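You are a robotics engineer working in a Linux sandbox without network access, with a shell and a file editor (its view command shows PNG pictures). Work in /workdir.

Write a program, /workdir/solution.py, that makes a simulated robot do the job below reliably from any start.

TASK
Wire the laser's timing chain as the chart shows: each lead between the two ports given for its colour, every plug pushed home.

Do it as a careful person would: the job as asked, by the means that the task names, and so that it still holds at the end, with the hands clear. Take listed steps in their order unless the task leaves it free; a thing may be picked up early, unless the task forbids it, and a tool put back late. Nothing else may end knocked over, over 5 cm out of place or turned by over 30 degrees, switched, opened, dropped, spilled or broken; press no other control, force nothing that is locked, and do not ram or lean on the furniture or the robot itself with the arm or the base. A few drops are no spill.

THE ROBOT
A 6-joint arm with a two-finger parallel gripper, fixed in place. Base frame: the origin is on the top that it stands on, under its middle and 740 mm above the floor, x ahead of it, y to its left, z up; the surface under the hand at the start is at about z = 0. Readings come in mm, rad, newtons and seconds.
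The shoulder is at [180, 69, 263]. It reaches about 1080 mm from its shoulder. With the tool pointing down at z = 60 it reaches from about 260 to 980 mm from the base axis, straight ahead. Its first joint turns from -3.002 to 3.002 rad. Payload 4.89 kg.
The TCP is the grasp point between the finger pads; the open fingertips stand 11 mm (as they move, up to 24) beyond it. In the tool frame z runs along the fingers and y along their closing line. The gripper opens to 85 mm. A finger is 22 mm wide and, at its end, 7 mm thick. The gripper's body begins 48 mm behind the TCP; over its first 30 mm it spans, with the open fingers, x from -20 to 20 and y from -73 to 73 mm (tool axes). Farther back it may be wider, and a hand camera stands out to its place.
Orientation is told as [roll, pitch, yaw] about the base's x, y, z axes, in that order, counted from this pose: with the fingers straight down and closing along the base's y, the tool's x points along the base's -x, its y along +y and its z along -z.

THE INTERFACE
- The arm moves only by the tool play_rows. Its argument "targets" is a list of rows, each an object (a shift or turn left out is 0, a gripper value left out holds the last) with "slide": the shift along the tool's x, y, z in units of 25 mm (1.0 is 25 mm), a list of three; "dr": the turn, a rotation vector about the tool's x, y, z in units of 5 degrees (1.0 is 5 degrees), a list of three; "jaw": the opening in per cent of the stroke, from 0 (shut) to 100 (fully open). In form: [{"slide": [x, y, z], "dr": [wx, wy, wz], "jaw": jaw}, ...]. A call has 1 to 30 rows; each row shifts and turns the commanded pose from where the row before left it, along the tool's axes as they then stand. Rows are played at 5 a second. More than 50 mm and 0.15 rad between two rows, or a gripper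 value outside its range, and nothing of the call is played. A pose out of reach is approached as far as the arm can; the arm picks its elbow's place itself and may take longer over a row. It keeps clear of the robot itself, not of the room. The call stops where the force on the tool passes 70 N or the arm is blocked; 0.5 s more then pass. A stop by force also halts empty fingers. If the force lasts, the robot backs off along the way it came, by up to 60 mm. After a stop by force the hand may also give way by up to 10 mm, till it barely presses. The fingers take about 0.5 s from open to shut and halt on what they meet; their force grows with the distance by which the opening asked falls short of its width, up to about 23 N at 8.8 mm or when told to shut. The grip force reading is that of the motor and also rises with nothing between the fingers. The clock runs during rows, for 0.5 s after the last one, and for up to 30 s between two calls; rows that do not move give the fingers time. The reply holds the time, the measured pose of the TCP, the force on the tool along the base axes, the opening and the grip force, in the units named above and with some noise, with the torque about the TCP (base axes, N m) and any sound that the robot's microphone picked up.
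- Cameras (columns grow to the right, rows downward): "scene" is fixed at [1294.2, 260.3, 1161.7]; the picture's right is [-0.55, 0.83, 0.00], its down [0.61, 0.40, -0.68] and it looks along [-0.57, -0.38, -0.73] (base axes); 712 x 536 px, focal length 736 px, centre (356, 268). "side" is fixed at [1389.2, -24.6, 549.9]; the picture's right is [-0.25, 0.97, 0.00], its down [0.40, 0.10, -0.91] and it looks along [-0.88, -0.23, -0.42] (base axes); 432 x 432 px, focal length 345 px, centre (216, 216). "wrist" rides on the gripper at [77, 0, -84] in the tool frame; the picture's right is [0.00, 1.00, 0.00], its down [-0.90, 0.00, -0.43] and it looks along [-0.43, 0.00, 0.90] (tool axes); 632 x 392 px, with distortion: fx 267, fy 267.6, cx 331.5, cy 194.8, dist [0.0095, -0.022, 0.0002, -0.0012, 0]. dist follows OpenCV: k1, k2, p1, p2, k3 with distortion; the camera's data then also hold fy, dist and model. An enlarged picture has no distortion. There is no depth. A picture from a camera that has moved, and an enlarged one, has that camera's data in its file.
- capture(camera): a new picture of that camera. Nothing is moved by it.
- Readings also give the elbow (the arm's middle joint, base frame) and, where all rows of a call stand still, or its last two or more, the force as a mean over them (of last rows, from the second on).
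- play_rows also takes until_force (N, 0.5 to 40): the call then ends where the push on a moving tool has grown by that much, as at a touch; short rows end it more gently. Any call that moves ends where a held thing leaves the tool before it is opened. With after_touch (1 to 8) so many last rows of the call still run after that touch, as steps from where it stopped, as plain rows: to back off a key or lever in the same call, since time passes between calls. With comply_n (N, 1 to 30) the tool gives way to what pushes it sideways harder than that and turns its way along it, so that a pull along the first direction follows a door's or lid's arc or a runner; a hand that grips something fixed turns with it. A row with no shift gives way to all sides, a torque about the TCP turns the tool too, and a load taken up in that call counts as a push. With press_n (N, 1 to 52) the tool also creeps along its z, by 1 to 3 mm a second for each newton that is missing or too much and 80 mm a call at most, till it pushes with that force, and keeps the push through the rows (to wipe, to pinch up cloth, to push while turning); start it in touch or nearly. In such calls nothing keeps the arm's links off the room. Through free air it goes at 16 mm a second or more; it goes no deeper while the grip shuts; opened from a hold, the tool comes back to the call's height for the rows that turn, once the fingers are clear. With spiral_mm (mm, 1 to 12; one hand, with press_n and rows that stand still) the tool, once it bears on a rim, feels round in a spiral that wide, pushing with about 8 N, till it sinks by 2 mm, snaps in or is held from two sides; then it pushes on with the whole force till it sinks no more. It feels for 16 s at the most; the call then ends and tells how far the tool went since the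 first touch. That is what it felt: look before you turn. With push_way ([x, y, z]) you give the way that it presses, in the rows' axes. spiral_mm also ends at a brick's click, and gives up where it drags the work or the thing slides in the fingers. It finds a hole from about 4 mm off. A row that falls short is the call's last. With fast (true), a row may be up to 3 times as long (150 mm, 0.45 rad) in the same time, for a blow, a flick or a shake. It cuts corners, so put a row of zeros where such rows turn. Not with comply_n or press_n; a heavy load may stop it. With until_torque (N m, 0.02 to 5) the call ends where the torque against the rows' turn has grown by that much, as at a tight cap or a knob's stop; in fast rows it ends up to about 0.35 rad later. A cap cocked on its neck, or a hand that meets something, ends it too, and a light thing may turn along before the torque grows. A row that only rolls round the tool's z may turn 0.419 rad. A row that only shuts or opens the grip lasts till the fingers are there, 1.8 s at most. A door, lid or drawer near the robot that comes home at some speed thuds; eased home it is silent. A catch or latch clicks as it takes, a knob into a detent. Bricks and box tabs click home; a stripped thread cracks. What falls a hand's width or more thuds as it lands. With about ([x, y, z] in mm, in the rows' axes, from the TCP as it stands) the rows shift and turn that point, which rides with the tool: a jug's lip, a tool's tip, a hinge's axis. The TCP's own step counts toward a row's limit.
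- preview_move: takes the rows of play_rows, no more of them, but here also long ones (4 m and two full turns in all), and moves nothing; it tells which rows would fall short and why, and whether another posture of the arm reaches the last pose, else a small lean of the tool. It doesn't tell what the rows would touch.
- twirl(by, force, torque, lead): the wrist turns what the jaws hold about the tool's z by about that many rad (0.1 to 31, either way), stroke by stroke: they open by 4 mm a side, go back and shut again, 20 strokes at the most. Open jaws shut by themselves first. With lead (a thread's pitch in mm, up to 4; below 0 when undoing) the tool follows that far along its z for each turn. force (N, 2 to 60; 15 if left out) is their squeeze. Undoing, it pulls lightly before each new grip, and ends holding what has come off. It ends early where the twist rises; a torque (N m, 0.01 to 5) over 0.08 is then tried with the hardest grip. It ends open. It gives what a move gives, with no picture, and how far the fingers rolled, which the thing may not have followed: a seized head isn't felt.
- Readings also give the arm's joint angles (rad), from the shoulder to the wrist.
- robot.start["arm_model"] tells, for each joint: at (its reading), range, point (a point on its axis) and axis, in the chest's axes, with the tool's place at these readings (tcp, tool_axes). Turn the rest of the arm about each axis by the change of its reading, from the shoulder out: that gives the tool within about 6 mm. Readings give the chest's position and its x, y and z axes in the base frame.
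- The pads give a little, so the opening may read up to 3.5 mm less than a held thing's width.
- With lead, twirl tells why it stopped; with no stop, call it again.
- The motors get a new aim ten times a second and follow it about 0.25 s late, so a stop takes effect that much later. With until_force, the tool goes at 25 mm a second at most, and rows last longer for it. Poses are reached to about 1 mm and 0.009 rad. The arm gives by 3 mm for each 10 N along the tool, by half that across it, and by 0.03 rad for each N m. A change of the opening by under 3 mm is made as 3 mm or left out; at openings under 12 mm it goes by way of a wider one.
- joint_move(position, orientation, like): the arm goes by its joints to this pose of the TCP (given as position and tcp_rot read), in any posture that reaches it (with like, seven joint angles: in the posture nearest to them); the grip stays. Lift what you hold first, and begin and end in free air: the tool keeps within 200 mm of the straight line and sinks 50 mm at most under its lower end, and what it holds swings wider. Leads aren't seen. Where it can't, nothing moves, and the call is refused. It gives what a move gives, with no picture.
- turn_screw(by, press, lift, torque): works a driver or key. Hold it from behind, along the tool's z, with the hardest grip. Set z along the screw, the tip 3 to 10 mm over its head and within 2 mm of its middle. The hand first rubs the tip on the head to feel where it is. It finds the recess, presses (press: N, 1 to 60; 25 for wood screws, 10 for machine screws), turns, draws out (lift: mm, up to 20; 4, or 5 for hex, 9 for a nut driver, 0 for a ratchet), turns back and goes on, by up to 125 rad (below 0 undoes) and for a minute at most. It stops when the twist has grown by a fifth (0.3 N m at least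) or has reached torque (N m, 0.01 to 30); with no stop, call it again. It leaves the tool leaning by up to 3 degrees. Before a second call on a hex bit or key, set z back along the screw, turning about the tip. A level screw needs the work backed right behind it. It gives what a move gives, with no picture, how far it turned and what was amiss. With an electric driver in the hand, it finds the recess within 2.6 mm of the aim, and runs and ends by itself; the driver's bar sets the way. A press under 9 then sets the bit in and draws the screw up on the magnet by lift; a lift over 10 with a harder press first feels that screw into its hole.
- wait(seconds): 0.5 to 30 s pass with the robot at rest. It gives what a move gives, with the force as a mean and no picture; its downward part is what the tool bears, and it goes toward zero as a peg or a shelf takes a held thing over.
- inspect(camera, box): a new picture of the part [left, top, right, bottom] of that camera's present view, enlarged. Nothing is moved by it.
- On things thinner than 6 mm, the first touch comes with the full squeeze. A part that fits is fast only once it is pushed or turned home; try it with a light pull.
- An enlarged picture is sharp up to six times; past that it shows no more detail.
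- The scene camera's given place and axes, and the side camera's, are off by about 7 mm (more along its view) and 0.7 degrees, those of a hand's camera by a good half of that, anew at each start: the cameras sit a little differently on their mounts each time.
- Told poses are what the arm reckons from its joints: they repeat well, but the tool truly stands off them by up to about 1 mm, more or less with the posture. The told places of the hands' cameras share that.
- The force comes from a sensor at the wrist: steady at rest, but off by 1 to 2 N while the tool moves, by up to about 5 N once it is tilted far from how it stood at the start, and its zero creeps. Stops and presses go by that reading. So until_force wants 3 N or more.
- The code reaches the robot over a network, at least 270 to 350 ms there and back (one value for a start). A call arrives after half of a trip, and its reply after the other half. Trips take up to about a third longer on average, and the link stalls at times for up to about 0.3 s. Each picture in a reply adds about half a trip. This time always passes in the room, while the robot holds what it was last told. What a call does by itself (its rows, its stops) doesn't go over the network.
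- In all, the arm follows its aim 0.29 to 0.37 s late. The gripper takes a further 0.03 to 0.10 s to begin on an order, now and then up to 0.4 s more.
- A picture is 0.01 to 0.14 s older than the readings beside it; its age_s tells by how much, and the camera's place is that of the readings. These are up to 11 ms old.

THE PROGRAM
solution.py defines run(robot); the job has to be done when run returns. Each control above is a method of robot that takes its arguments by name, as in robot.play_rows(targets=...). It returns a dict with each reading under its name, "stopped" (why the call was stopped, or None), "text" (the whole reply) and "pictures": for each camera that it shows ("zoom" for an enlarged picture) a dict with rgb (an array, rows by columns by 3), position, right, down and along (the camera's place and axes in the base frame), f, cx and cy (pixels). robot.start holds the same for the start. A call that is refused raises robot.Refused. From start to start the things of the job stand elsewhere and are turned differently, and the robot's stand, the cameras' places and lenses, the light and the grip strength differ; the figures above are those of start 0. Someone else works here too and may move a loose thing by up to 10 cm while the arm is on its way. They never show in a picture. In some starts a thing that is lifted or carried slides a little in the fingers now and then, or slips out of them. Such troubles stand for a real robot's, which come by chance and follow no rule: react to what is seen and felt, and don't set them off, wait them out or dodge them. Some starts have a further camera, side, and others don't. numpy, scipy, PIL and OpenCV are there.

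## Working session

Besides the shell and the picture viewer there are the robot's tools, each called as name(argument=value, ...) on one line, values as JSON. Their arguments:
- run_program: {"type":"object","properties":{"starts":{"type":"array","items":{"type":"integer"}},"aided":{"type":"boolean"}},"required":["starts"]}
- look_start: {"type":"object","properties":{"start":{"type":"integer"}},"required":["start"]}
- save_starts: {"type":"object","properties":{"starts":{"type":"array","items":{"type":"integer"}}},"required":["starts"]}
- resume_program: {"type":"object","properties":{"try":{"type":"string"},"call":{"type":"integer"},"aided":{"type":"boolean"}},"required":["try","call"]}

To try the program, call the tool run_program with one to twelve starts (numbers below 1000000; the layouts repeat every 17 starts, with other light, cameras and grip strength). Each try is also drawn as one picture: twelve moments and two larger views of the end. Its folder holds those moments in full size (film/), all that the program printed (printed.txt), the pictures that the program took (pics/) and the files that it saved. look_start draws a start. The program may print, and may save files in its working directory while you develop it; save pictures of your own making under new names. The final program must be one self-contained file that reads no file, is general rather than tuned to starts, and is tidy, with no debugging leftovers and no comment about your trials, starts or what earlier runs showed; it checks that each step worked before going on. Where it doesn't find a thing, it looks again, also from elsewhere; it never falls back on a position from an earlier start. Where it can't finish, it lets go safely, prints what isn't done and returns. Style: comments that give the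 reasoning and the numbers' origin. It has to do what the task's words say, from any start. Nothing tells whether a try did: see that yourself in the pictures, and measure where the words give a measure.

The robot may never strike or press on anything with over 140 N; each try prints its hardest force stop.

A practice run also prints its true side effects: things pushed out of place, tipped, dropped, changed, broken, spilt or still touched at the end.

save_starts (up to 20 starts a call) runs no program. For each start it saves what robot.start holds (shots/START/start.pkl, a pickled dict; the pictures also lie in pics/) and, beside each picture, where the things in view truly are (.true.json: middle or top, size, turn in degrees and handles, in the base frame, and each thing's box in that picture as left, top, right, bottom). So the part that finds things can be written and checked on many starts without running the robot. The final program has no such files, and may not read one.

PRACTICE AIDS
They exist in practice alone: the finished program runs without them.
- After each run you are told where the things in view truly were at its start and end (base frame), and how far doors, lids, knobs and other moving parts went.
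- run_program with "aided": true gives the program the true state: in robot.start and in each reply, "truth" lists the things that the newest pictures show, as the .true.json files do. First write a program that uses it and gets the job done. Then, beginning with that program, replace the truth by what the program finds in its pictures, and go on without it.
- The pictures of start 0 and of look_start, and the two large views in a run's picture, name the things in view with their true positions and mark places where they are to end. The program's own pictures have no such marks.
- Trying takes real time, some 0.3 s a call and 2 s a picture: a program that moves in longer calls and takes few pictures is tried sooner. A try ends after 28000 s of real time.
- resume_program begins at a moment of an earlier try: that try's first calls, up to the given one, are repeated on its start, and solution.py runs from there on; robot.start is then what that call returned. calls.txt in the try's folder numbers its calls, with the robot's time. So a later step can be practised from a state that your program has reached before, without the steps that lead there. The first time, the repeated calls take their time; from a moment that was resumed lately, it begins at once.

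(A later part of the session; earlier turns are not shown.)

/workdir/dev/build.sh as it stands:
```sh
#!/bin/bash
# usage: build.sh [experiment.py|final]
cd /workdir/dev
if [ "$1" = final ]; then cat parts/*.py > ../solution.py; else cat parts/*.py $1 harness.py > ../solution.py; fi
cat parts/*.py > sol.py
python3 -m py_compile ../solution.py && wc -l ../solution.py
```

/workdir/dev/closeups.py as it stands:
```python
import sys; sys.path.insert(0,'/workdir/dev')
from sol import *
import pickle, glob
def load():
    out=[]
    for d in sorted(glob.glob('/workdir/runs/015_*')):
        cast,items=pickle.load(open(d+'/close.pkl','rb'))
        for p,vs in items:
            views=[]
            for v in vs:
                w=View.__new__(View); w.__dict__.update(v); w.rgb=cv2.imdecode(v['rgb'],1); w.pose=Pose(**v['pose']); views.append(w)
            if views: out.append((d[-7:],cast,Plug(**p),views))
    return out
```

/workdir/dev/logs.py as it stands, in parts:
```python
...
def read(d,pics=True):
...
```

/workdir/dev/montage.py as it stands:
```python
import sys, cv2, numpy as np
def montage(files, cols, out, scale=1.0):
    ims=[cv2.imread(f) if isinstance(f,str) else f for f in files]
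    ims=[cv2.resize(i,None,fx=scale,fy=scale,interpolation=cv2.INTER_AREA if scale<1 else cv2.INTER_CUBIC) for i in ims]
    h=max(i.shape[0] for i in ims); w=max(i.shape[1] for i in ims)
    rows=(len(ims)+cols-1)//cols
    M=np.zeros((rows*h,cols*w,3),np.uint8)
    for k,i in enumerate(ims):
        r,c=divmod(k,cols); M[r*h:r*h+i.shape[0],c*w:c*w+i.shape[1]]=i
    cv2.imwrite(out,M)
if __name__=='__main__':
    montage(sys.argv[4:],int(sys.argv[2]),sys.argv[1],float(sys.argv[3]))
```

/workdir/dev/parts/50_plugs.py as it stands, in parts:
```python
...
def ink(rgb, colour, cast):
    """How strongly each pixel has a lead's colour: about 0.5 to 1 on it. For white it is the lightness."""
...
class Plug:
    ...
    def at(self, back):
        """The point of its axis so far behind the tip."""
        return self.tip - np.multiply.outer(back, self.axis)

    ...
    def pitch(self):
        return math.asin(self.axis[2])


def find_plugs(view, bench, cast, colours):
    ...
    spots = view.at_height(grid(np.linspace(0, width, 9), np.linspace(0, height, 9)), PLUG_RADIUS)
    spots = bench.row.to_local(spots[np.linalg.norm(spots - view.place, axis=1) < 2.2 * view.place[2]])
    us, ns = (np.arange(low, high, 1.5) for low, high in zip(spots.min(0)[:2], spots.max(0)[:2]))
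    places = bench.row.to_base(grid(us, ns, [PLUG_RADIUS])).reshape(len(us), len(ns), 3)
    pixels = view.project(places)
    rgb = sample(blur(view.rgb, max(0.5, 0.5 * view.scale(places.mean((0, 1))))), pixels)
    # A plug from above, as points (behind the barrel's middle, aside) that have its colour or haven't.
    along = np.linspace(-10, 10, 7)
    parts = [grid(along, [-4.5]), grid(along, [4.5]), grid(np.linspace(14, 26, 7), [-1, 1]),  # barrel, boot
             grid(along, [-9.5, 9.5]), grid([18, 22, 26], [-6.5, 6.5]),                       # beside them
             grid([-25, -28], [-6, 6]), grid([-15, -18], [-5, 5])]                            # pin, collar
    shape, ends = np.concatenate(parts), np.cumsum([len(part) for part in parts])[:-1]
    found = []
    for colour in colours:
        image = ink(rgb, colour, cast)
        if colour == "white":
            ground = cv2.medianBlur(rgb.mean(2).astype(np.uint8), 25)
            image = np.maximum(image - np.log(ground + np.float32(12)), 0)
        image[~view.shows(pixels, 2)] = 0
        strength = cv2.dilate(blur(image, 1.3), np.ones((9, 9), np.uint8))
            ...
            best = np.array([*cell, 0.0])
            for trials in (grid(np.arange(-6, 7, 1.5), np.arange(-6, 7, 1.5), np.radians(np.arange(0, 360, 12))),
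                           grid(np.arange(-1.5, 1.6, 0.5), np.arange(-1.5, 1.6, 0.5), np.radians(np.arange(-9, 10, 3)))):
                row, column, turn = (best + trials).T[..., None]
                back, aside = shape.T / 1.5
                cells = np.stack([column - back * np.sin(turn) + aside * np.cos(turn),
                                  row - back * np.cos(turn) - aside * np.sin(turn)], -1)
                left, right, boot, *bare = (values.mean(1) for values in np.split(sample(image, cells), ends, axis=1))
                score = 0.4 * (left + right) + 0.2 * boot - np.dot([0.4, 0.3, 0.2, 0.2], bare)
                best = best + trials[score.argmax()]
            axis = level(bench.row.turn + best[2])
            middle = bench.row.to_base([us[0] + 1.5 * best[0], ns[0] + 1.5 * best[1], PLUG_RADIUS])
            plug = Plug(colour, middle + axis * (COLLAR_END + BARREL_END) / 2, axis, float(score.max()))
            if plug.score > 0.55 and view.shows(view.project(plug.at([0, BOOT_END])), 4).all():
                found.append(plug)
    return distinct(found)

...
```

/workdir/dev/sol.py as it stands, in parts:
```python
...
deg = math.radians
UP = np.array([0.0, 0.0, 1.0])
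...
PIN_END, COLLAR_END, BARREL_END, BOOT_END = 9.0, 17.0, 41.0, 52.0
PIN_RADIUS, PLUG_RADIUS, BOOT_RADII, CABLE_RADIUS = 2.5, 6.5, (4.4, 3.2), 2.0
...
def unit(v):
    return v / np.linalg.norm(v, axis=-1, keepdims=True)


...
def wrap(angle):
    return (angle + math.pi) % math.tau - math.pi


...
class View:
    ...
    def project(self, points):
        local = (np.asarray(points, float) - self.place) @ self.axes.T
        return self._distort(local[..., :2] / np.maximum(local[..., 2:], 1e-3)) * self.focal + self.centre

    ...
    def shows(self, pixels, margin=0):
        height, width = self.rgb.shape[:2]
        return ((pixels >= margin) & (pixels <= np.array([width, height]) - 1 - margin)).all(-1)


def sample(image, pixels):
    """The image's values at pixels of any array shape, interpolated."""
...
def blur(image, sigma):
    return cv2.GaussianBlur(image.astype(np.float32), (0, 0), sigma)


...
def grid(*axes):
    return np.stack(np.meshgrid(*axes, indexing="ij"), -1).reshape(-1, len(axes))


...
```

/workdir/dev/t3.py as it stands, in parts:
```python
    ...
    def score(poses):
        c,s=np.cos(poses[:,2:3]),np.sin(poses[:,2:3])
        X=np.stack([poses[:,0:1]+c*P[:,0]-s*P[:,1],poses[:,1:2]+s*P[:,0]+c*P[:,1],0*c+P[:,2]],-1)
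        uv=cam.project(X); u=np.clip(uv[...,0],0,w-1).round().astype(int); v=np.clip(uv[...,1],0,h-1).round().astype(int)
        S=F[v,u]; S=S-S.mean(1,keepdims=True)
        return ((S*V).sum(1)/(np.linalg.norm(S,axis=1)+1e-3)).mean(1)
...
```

View /workdir/dev/m1.png

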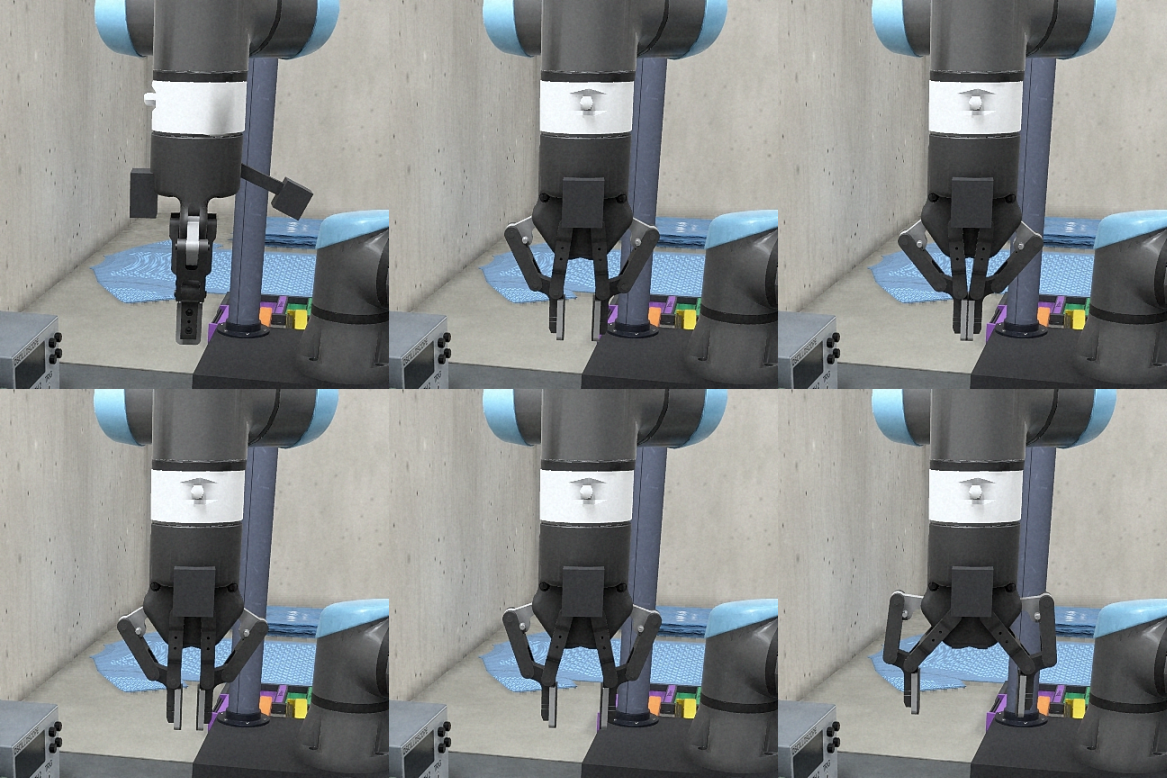

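```bash
cd /workdir; python3 - <<'E'
p='dev/parts/50_plugs.py'; s=open(p).read()
s=s.replace('''    parts = [grid(along, [-4.5]), grid(along, [4.5]), grid(np.linspace(14, 26, 7), [-1, 1]),  # barrel, boot
             grid(along, [-9.5, 9.5]), grid([18, 22, 26], [-6.5, 6.5]),                       # beside them
             grid([-25, -28], [-6, 6]), grid([-15, -18], [-5, 5])]                            # pin, collar
''','''    parts = [grid(along, [-4.5]), grid(along, [4.5]), grid(np.linspace(14, 35, 8), [-1, 1]),  # barrel, boot, cable
             grid(along, [-9.5, 9.5]), grid([18, 22, 26], [-6.5, 6.5]),                       # beside them
             grid([-33, -36, -39], [-1, 1]), grid([-15, -18], [-5, 5])]                       # before the pin, collar
''')
s=s.replace("score = 0.4 * (left + right) + 0.2 * boot - np.dot([0.4, 0.3, 0.2, 0.2], bare)","score = 0.375 * (left + right) + 0.25 * boot - np.dot([0.4, 0.3, 0.15, 0.2], bare)")
s+='''def plug_edges():
    """A plug's edges as rows (part, behind the tip, radius, angle round from the camera's side, way, in ink).

    The colour, or else the lightness, falls off across an edge: way 0 is sideways, 1 toward the tip, -1 back.
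    """
    sides, arc = [-math.pi / 2, math.pi / 2], np.radians(np.linspace(-60, 60, 13))
    boot = grid(np.linspace(44, 51, 6), sides)
    return np.concatenate([
        grid([0], np.linspace(19, 39, 11), [PLUG_RADIUS], [-math.pi / 2], [0], [1]),   # the barrel's sides
        grid([1], np.linspace(19, 39, 11), [PLUG_RADIUS], [math.pi / 2], [0], [1]),
        grid([2], [COLLAR_END], [PLUG_RADIUS], arc, [1], [1]),                         # its border with the collar
        [(3, back, np.interp(back, [BARREL_END, BOOT_END], BOOT_RADII), side, 0, 1) for back, side in boot],
        grid([4], [BARREL_END - 0.2], [PLUG_RADIUS - 0.2], arc, [-1], [0]),            # its shaded rear face
        grid([5], [BARREL_END], [BOOT_RADII[0]], arc[::2], [1], [0]),
        grid([6], [BOOT_END], [BOOT_RADII[1]], arc[::2], [-1], [0]),                   # the boot's shaded end
    ])


PLUG_EDGES = plug_edges()


def edge_pixels(plug, view, outward=0.0):
    """Where the view shows the plug's edges, or points so far across them."""
    _, back, radius, angle, way, _ = PLUG_EDGES.T
    middle = plug.at(back)
    toward = view.place - middle
    toward -= np.outer(toward @ plug.axis, plug.axis)
    distance = np.linalg.norm(toward, axis=1)
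    angle = np.where(way == 0, np.sign(angle) * np.arccos(radius / distance), angle)  # where the ray grazes
    spoke = unit(toward) * np.cos(angle)[:, None] + np.cross(plug.axis, unit(toward)) * np.sin(angle)[:, None]
    across = np.where(way[:, None] == 0, spoke, np.outer(way, plug.axis))
    return view.project(middle + spoke * radius[:, None] + across * outward)


def fit_plug(guess, views, cast, spread, reaches=(4.0, 2.0, 1.0)):
    """Fit a plug to its edges in enlarged pictures; its score is the share of each part's edges that are met.

    `spread` tells how far the guess may be out: along, aside and up (mm), in heading and in pitch.
    """
    aside = unit(np.cross(UP, guess.axis))
    axes = np.array([guess.axis, aside, np.cross(guess.axis, aside)])

    def placed(x):
        axis = unit(np.array([1.0, x[3], x[4]]) @ axes)
        return Plug(guess.colour, guess.middle + x[:3] @ axes + axis * (COLLAR_END + BARREL_END) / 2, axis)

    images = []
    for view in views:
        rgb = blur(view.rgb, max(0.7, 0.15 * view.scale(guess.middle)))
        images.append((ink(rgb, guess.colour, cast), np.log(rgb.mean(2) + 12)))
    part, in_ink = PLUG_EDGES[:, 0], PLUG_EDGES[:, 5:] > 0
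    x = np.zeros(5)
    for reach in reaches:
        plug, marks = placed(x), []
        for view, (inked, light) in zip(views, images):
            pixels, scale = edge_pixels(plug, view), view.scale(plug.middle)
            normals = unit(edge_pixels(plug, view, 0.1) - pixels)
            offsets = np.linspace(-reach, reach, 61)
            line = pixels[:, None] + normals[:, None] * offsets[:, None] * scale
            fall = -np.gradient(np.where(in_ink, sample(inked, line), sample(light, line)), offsets, axis=1)
            best = fall.argmax(1)
            clear = (best > 0) & (best < 60) & (fall.max(1) > 0.12) & view.shows(pixels, 3)
            marks.append((view, line[np.arange(len(line)), best], normals / scale, clear))

        def misses(x):
            plug = placed(x)
            return np.array([np.where(clear, ((edge_pixels(plug, view) - found) * normals).sum(1), 9.0)
                             for view, found, normals, clear in marks])

        # The edges count by Cauchy's weights, so that a cable across the plug doesn't drag the fit.
        soft = 0.2 * reach
        fit = least_squares(lambda x: np.append(np.sign(m := misses(x)) * np.sqrt(np.log1p((m / soft) ** 2)), x / spread),
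                            x, x_scale=spread)
        x = fit.x
    met = np.abs(misses(x)) < 0.5
    return replace(placed(x), score=np.array([met[:, part == index].mean() for index in np.unique(part)]))


'''
open(p,'w').write(s)
E
dev/build.sh exp_close.py; cat > dev/t11.py <<'E'
import sys; sys.path.insert(0,'/workdir/dev')
from closeups import *
from montage import montage
import time
np.set_printoptions(precision=2,suppress=True,linewidth=200)
A=load(); ims=[]; R=[]
def draw(p,v):
    im=v.rgb[...,::-1].copy()
    for q in edge_pixels(p,v): cv2.circle(im,q.round().astype(int),1,(255,0,255),-1)
    return im[:,170:470]
t=time.time()
for d,cast,p,vs in A:
    q=fit_plug(p,vs,cast,np.array([4,3,2,deg(6),deg(4)]))
    if q.score[:3].min()<.8 or abs(q.middle[2]-6.5)>1.2 or abs(q.pitch)>deg(2): 
        print(d,p.colour,len(vs),(q.middle-p.middle),'dh %.1f pitch %.1f'%(math.degrees(wrap(q.heading-p.heading)),math.degrees(q.pitch)),q.score); ims+=[draw(q,v) for v in vs]
    R.append((d,*(q.middle-p.middle),math.degrees(wrap(q.heading-p.heading)),math.degrees(q.pitch),*q.score))
print((time.time()-t)/len(A))
for d in sorted({r[0] for r in R}):
    M=np.array([r[1:] for r in R if r[0]==d]); print(d,np.median(M,0),M.std(0)[:5])
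if ims: montage(ims[:18],6,'/workdir/dev/m1.png')
E
python3 dev/t11.py
```

```text
931 ../solution.py
_start0 green 2 [-0.06  1.04 -1.24] dh 0.1 pitch 0.8 [0.95 1.   1.   0.96 0.88 0.57 1.  ]
_start0 white 2 [ 1.6   0.73 -0.31] dh -1.2 pitch -0.9 [1.   1.   0.58 0.25 1.   0.   0.  ]
start10 red 2 [-0.2   0.03 -0.66] dh -0.1 pitch 1.0 [1.   0.73 0.92 1.   0.58 0.79 0.93]
start10 yellow 2 [ 1.49  0.58 -0.59] dh -2.3 pitch 1.4 [1.   0.77 0.92 0.92 0.65 0.86 0.86]
start10 blue 2 [ 1.07  1.   -0.08] dh 1.8 pitch 0.9 [0.59 1.   1.   0.75 0.85 0.79 1.  ]
start10 blue 2 [ 1.99  0.56 -0.37] dh -1.4 pitch 1.1 [0.73 1.   1.   0.83 0.85 0.93 0.93]
start10 white 2 [-0.19  0.61  0.54] dh 1.2 pitch 0.8 [1.   1.   0.77 1.   0.96 0.93 0.93]
start13 yellow 2 [-1.4   0.31 -0.32] dh -0.6 pitch 1.1 [1.   0.73 1.   0.83 0.73 0.71 0.93]
start13 yellow 2 [-1.62  0.92 -0.28] dh -0.2 pitch 0.8 [0.95 0.68 1.   0.83 0.65 0.79 0.86]
start26 yellow 2 [ 0.1   0.6  -0.19] dh 2.0 pitch 1.0 [1.   0.77 1.   0.83 0.62 0.86 0.86]
start26 yellow 2 [ 0.28  0.21 -0.25] dh -1.2 pitch 0.8 [1.   0.73 0.96 0.79 0.81 0.86 1.  ]
start26 blue 2 [ 1.34 -0.13 -1.36] dh 1.7 pitch 0.8 [1.   1.   1.   0.75 0.81 0.93 0.93]
start26 white 2 [ 1.55 -0.05 -0.31] dh 1.9 pitch 0.6 [1.   1.   0.73 1.   0.96 0.93 1.  ]
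start26 orange 2 [ 0.12 -0.76 -0.32] dh -0.9 pitch -0.0 [1.   0.73 1.   0.88 0.92 0.93 1.  ]
start26 orange 2 [-0.78  0.35  0.37] dh 0.3 pitch 0.2 [0.77 0.82 0.92 0.58 0.85 0.79 0.79]
start28 yellow 2 [-1.56 -0.55 -2.  ] dh -3.2 pitch 2.3 [1.   1.   1.   0.92 0.85 0.57 0.93]
start28 green 2 [-0.57 -0.2  -0.47] dh 1.5 pitch 0.6 [1.   0.64 0.96 0.83 0.69 0.86 0.93]
start28 blue 2 [ 0.91 -1.44 -1.59] dh -1.0 pitch 1.3 [0.95 1.   1.   0.92 0.92 0.93 1.  ]
start28 orange 2 [ 3.05  0.11 -3.27] dh 1.7 pitch 2.2 [1.   1.   0.92 0.92 0.88 0.79 0.79]
start28 orange 2 [ 0.08  0.04 -0.38] dh -1.0 pitch 0.7 [1.   0.5  1.   0.83 0.96 0.86 0.93]
0.10309769098575298
_start0 [ 0.71  0.59 -0.31 -0.84  0.76  1.    1.    0.96  0.92  0.88  0.79  0.93] [0.95 0.58 0.59 1.01 0.67]
start10 [ 0.54  0.57 -0.45 -0.16  1.07  1.    1.    1.    0.92  0.85  0.89  0.93] [0.71 0.44 0.39 1.56 0.32]
start13 [-0.04  0.31 -0.28  0.91  0.79  1.    1.    1.    0.83  0.88  0.93  0.93] [1.05 0.42 0.42 1.14 0.22]
start26 [ 0.6   0.08 -0.28  1.01  0.59  1.    0.95  1.    0.9   0.83  0.93  1.  ] [0.68 0.52 0.56 1.24 0.32]
start28 [ 0.19 -0.22 -0.71  0.23  1.15  1.    0.98  1.    0.92  0.88  0.86  0.93] [1.3  0.5  0.85 1.35 0.49]
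```

View /workdir/dev/m1.png

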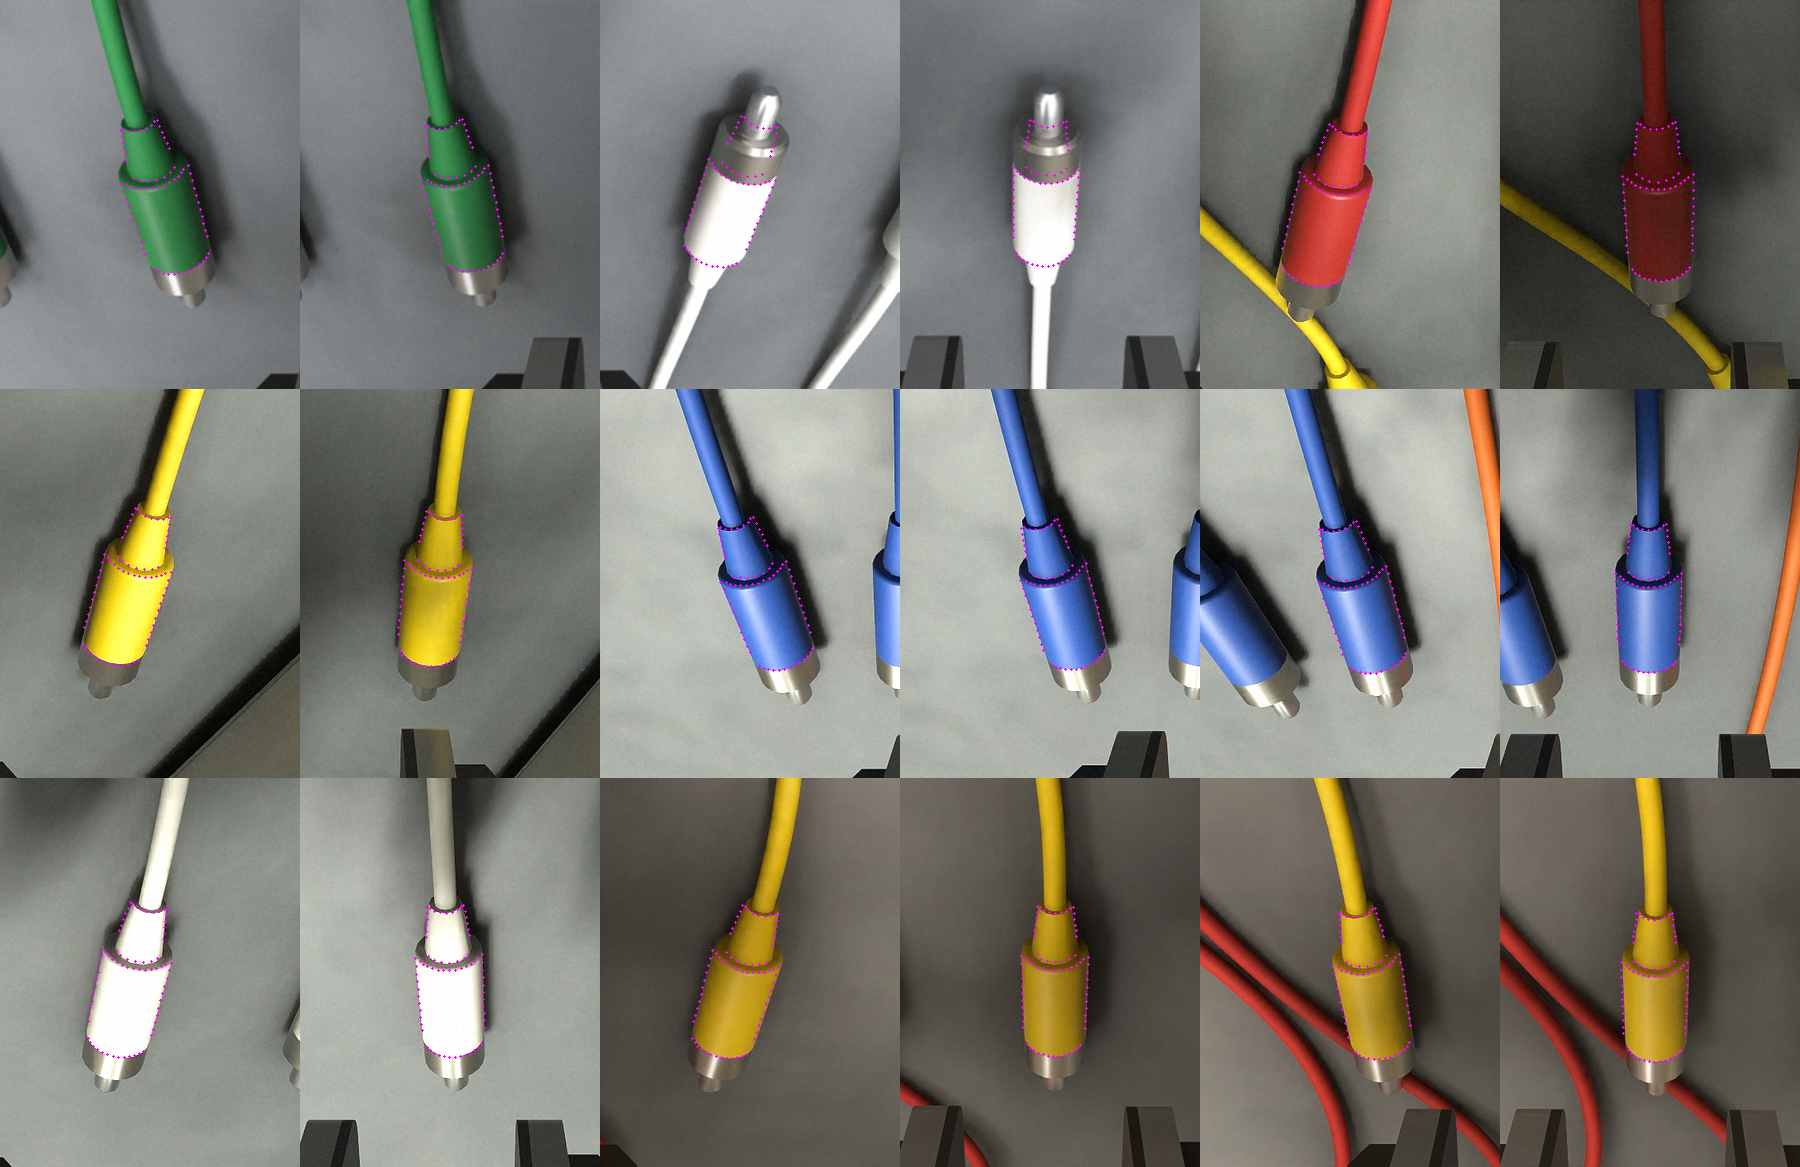

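```bash
cd /workdir; ls dev dev/parts runs | head -100; cat dev/build.sh; cat dev/parts/10_head.py dev/parts/20_view.py
```

```text
dev:
base.py
build.sh
cam.py
closeups.py
exp_close.py
exp_s2.py
exp_scan.py
exp_survey.py
exp_touch.py
harness.py
info.py
logs.py
m1.png
m2.png
m3.png
montage.py
parts
replay.py
show.py
sol.py
t1.py
t10.py
t11.py
t2.py
t3.py
t4.py
t5.py
t6.py
t7.py
t8.py
t9.py

dev/parts:
10_head.py
20_view.py
30_ports.py
40_arm.py
50_plugs.py
60_survey.py

runs:
002_start9
003_start0
004_start0
005_start0
006_start0
006_start4
006_start7
007_start2
007_start4
007_start7
009_start1
009_start3
009_start5
009_start6
009_start7
009_start8
010_start10
010_start11
010_start12
010_start13
010_start14
010_start15
010_start16
010_start9
011_start0
012_start0
013_start0
014_start0
015_start0
015_start10
015_start13
015_start26
015_start28
#!/bin/bash
# usage: build.sh [experiment.py|final]
cd /workdir/dev
if [ "$1" = final ]; then cat parts/*.py > ../solution.py; else cat parts/*.py $1 harness.py > ../solution.py; fi
cat parts/*.py > sol.py
python3 -m py_compile ../solution.py && wc -l ../solution.py
"""Wire the laser's timing chain.

Lengths are in mm, angles in rad and forces in N, in the robot's base frame unless said otherwise.
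"""
import itertools
import math
from dataclasses import dataclass, field, replace

import cv2
import numpy as np
from scipy.optimize import least_squares
from scipy.spatial.transform import Rotation

deg = math.radians
UP = np.array([0.0, 0.0, 1.0])

# The chart: each lead's colour and its two ports.
CHART = {
    "red": ("A", "LAMP"),
    "yellow": ("B", "Q-SWITCH"),
    "green": ("C", "GATE"),
    "blue": ("D", "TRIG"),
    "white": ("E", "CH 2"),
    "orange": ("MONITOR", "CH 1"),
}

# The instruments, measured on rectified pictures of their panels. In an instrument's own frame u runs along
# the panel (to the left as one faces it) from its middle, n out of the panel, and z up from the bench.
# name: (middle in the row's frame, width, height, ports' u, knobs' u and z)
INSTRUMENTS = {
    "laser driver": (250.0, 210.0, 128.0, {"LAMP": 30.0, "Q-SWITCH": -30.0}, [(-75.0, 100.0)]),
    "delay generator": (0.0, 250.0, 104.0, {"A": 90.0, "B": 45.0, "C": 0.0, "D": -45.0, "E": -90.0}, [(-100.0, 83.0)]),
    "gate unit": (-205.0, 130.0, 104.0, {"GATE": 30.0, "MONITOR": -30.0}, []),
    "oscilloscope": (-395.0, 220.0, 144.0, {"CH 1": 60.0, "CH 2": 5.0, "TRIG": -50.0},
                     [(u, z) for u in (-55.0, -83.0) for z in (87.0, 113.0)]),
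}
INSTRUMENT_DEPTH = 200.0
KNOB_RADIUS, KNOB_LENGTH = 7.0, 10.0
PORT_HEIGHT, HOLE_RADIUS, RING_RADIUS = 40.0, 3.25, 7.45

# A plug, measured on enlarged pictures, from its tip backward: pin, metal collar, coloured barrel, boot.
PIN_END, COLLAR_END, BARREL_END, BOOT_END = 9.0, 17.0, 41.0, 52.0
PIN_RADIUS, PLUG_RADIUS, BOOT_RADII, CABLE_RADIUS = 2.5, 6.5, (4.4, 3.2), 2.0

STROKE = 85.0
FINGER_END = 24.0  # the nearly shut fingertips stand this far beyond the TCP
FINGER_HALF_WIDTH = 11.0


def unit(v):
    return v / np.linalg.norm(v, axis=-1, keepdims=True)


def level(heading):
    """The level direction with this heading."""
    return np.array([math.cos(heading), math.sin(heading), 0.0])


def wrap(angle):
    return (angle + math.pi) % math.tau - math.pi


@dataclass
class Frame:
    """A place and turn on the bench, with local coordinates (u, n, z)."""
    x: float
    y: float
    turn: float

    @property
    def axes(self):
        return np.array([level(self.turn), level(self.turn + math.pi / 2), UP])

    def to_base(self, local):
        return np.asarray(local, float) @ self.axes + [self.x, self.y, 0.0]

    def to_local(self, points):
        return (np.asarray(points, float) - [self.x, self.y, 0.0]) @ self.axes.T

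    def shifted(self, u):
        return Frame(*self.to_base([u, 0.0, 0.0])[:2], self.turn)

    @property
    def inward(self):
        """The heading that points into a panel of this frame."""
        return self.turn - math.pi / 2


# ----------------------------------------------------------------------------------------------- pictures

class View:
    """A picture with its camera. `error` corrects the told camera: a turn and a shift in its own axes."""

    def __init__(self, picture, error=np.zeros(6)):
        self.rgb = picture["rgb"]
        left, _, right = np.linalg.svd([picture["right"], picture["down"], picture["along"]])
        self.told_axes, self.told_place = left @ right, np.array(picture["position"], float)
        self.focal = np.array([picture["f"], picture.get("fy", picture["f"])], float)
        self.centre = np.array([picture["cx"], picture["cy"]], float)
        self.dist = picture.get("dist")
        self.correct(error)

    def correct(self, error):
        self.axes = Rotation.from_rotvec(error[:3]).as_matrix() @ self.told_axes
        self.place = self.told_place + error[3:] @ self.told_axes

    def _distort(self, xy):
        if self.dist is None:
            return xy
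        k1, k2, p1, p2, k3 = self.dist
        x, y = xy[..., 0], xy[..., 1]
        r2 = np.minimum(x * x + y * y, 2.6)  # the polynomial folds back beyond the picture's corners
        gain = 1 + r2 * (k1 + r2 * (k2 + r2 * k3))
        return np.stack([x * gain + 2 * p1 * x * y + p2 * (r2 + 2 * x * x),
                         y * gain + p1 * (r2 + 2 * y * y) + 2 * p2 * x * y], -1)

    def project(self, points):
        local = (np.asarray(points, float) - self.place) @ self.axes.T
        return self._distort(local[..., :2] / np.maximum(local[..., 2:], 1e-3)) * self.focal + self.centre

    def ray(self, pixels):
        xy = seen = (np.asarray(pixels, float) - self.centre) / self.focal
        for _ in range(0 if self.dist is None else 20):
            xy = xy + seen - self._distort(xy)
        return unit(np.concatenate([xy, np.ones_like(xy[..., :1])], -1) @ self.axes)

    def at_height(self, pixels, z):
        """Where the rays through these pixels meet the level z."""
        ray = self.ray(pixels)
        return self.place + ray * (z - self.place[2]) / ray[..., 2:]

    def scale(self, point):
        """Pixels per mm at this point."""
        return self.focal[0] / max((point - self.place) @ self.axes[2], 1.0)

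    def shows(self, pixels, margin=0):
        height, width = self.rgb.shape[:2]
        return ((pixels >= margin) & (pixels <= np.array([width, height]) - 1 - margin)).all(-1)


def sample(image, pixels):
    """The image's values at pixels of any array shape, interpolated."""
    flat = np.clip(pixels, -10, 5000).astype(np.float32).reshape(-1, 2)
    count = len(flat)
    flat = np.resize(flat, (-(-count // 1024), 1024, 2))  # remap takes maps of limited side length only
    values = cv2.remap(image, flat, None, cv2.INTER_LINEAR, borderMode=cv2.BORDER_REPLICATE)
    return values.reshape(-1, *image.shape[2:])[:count].reshape(pixels.shape[:-1] + image.shape[2:])


def blur(image, sigma):
    return cv2.GaussianBlur(image.astype(np.float32), (0, 0), sigma)


def peaks(score, least, radius):
    """(row, column) of the local maxima of at least that score, the best first."""
    top = cv2.dilate(score, np.ones((2 * radius + 1,) * 2, np.uint8))
    found = np.argwhere((score >= top) & (score >= least))
    return found[np.argsort(-score[tuple(found.T)])]


def grid(*axes):
    return np.stack(np.meshgrid(*axes, indexing="ij"), -1).reshape(-1, len(axes))
```

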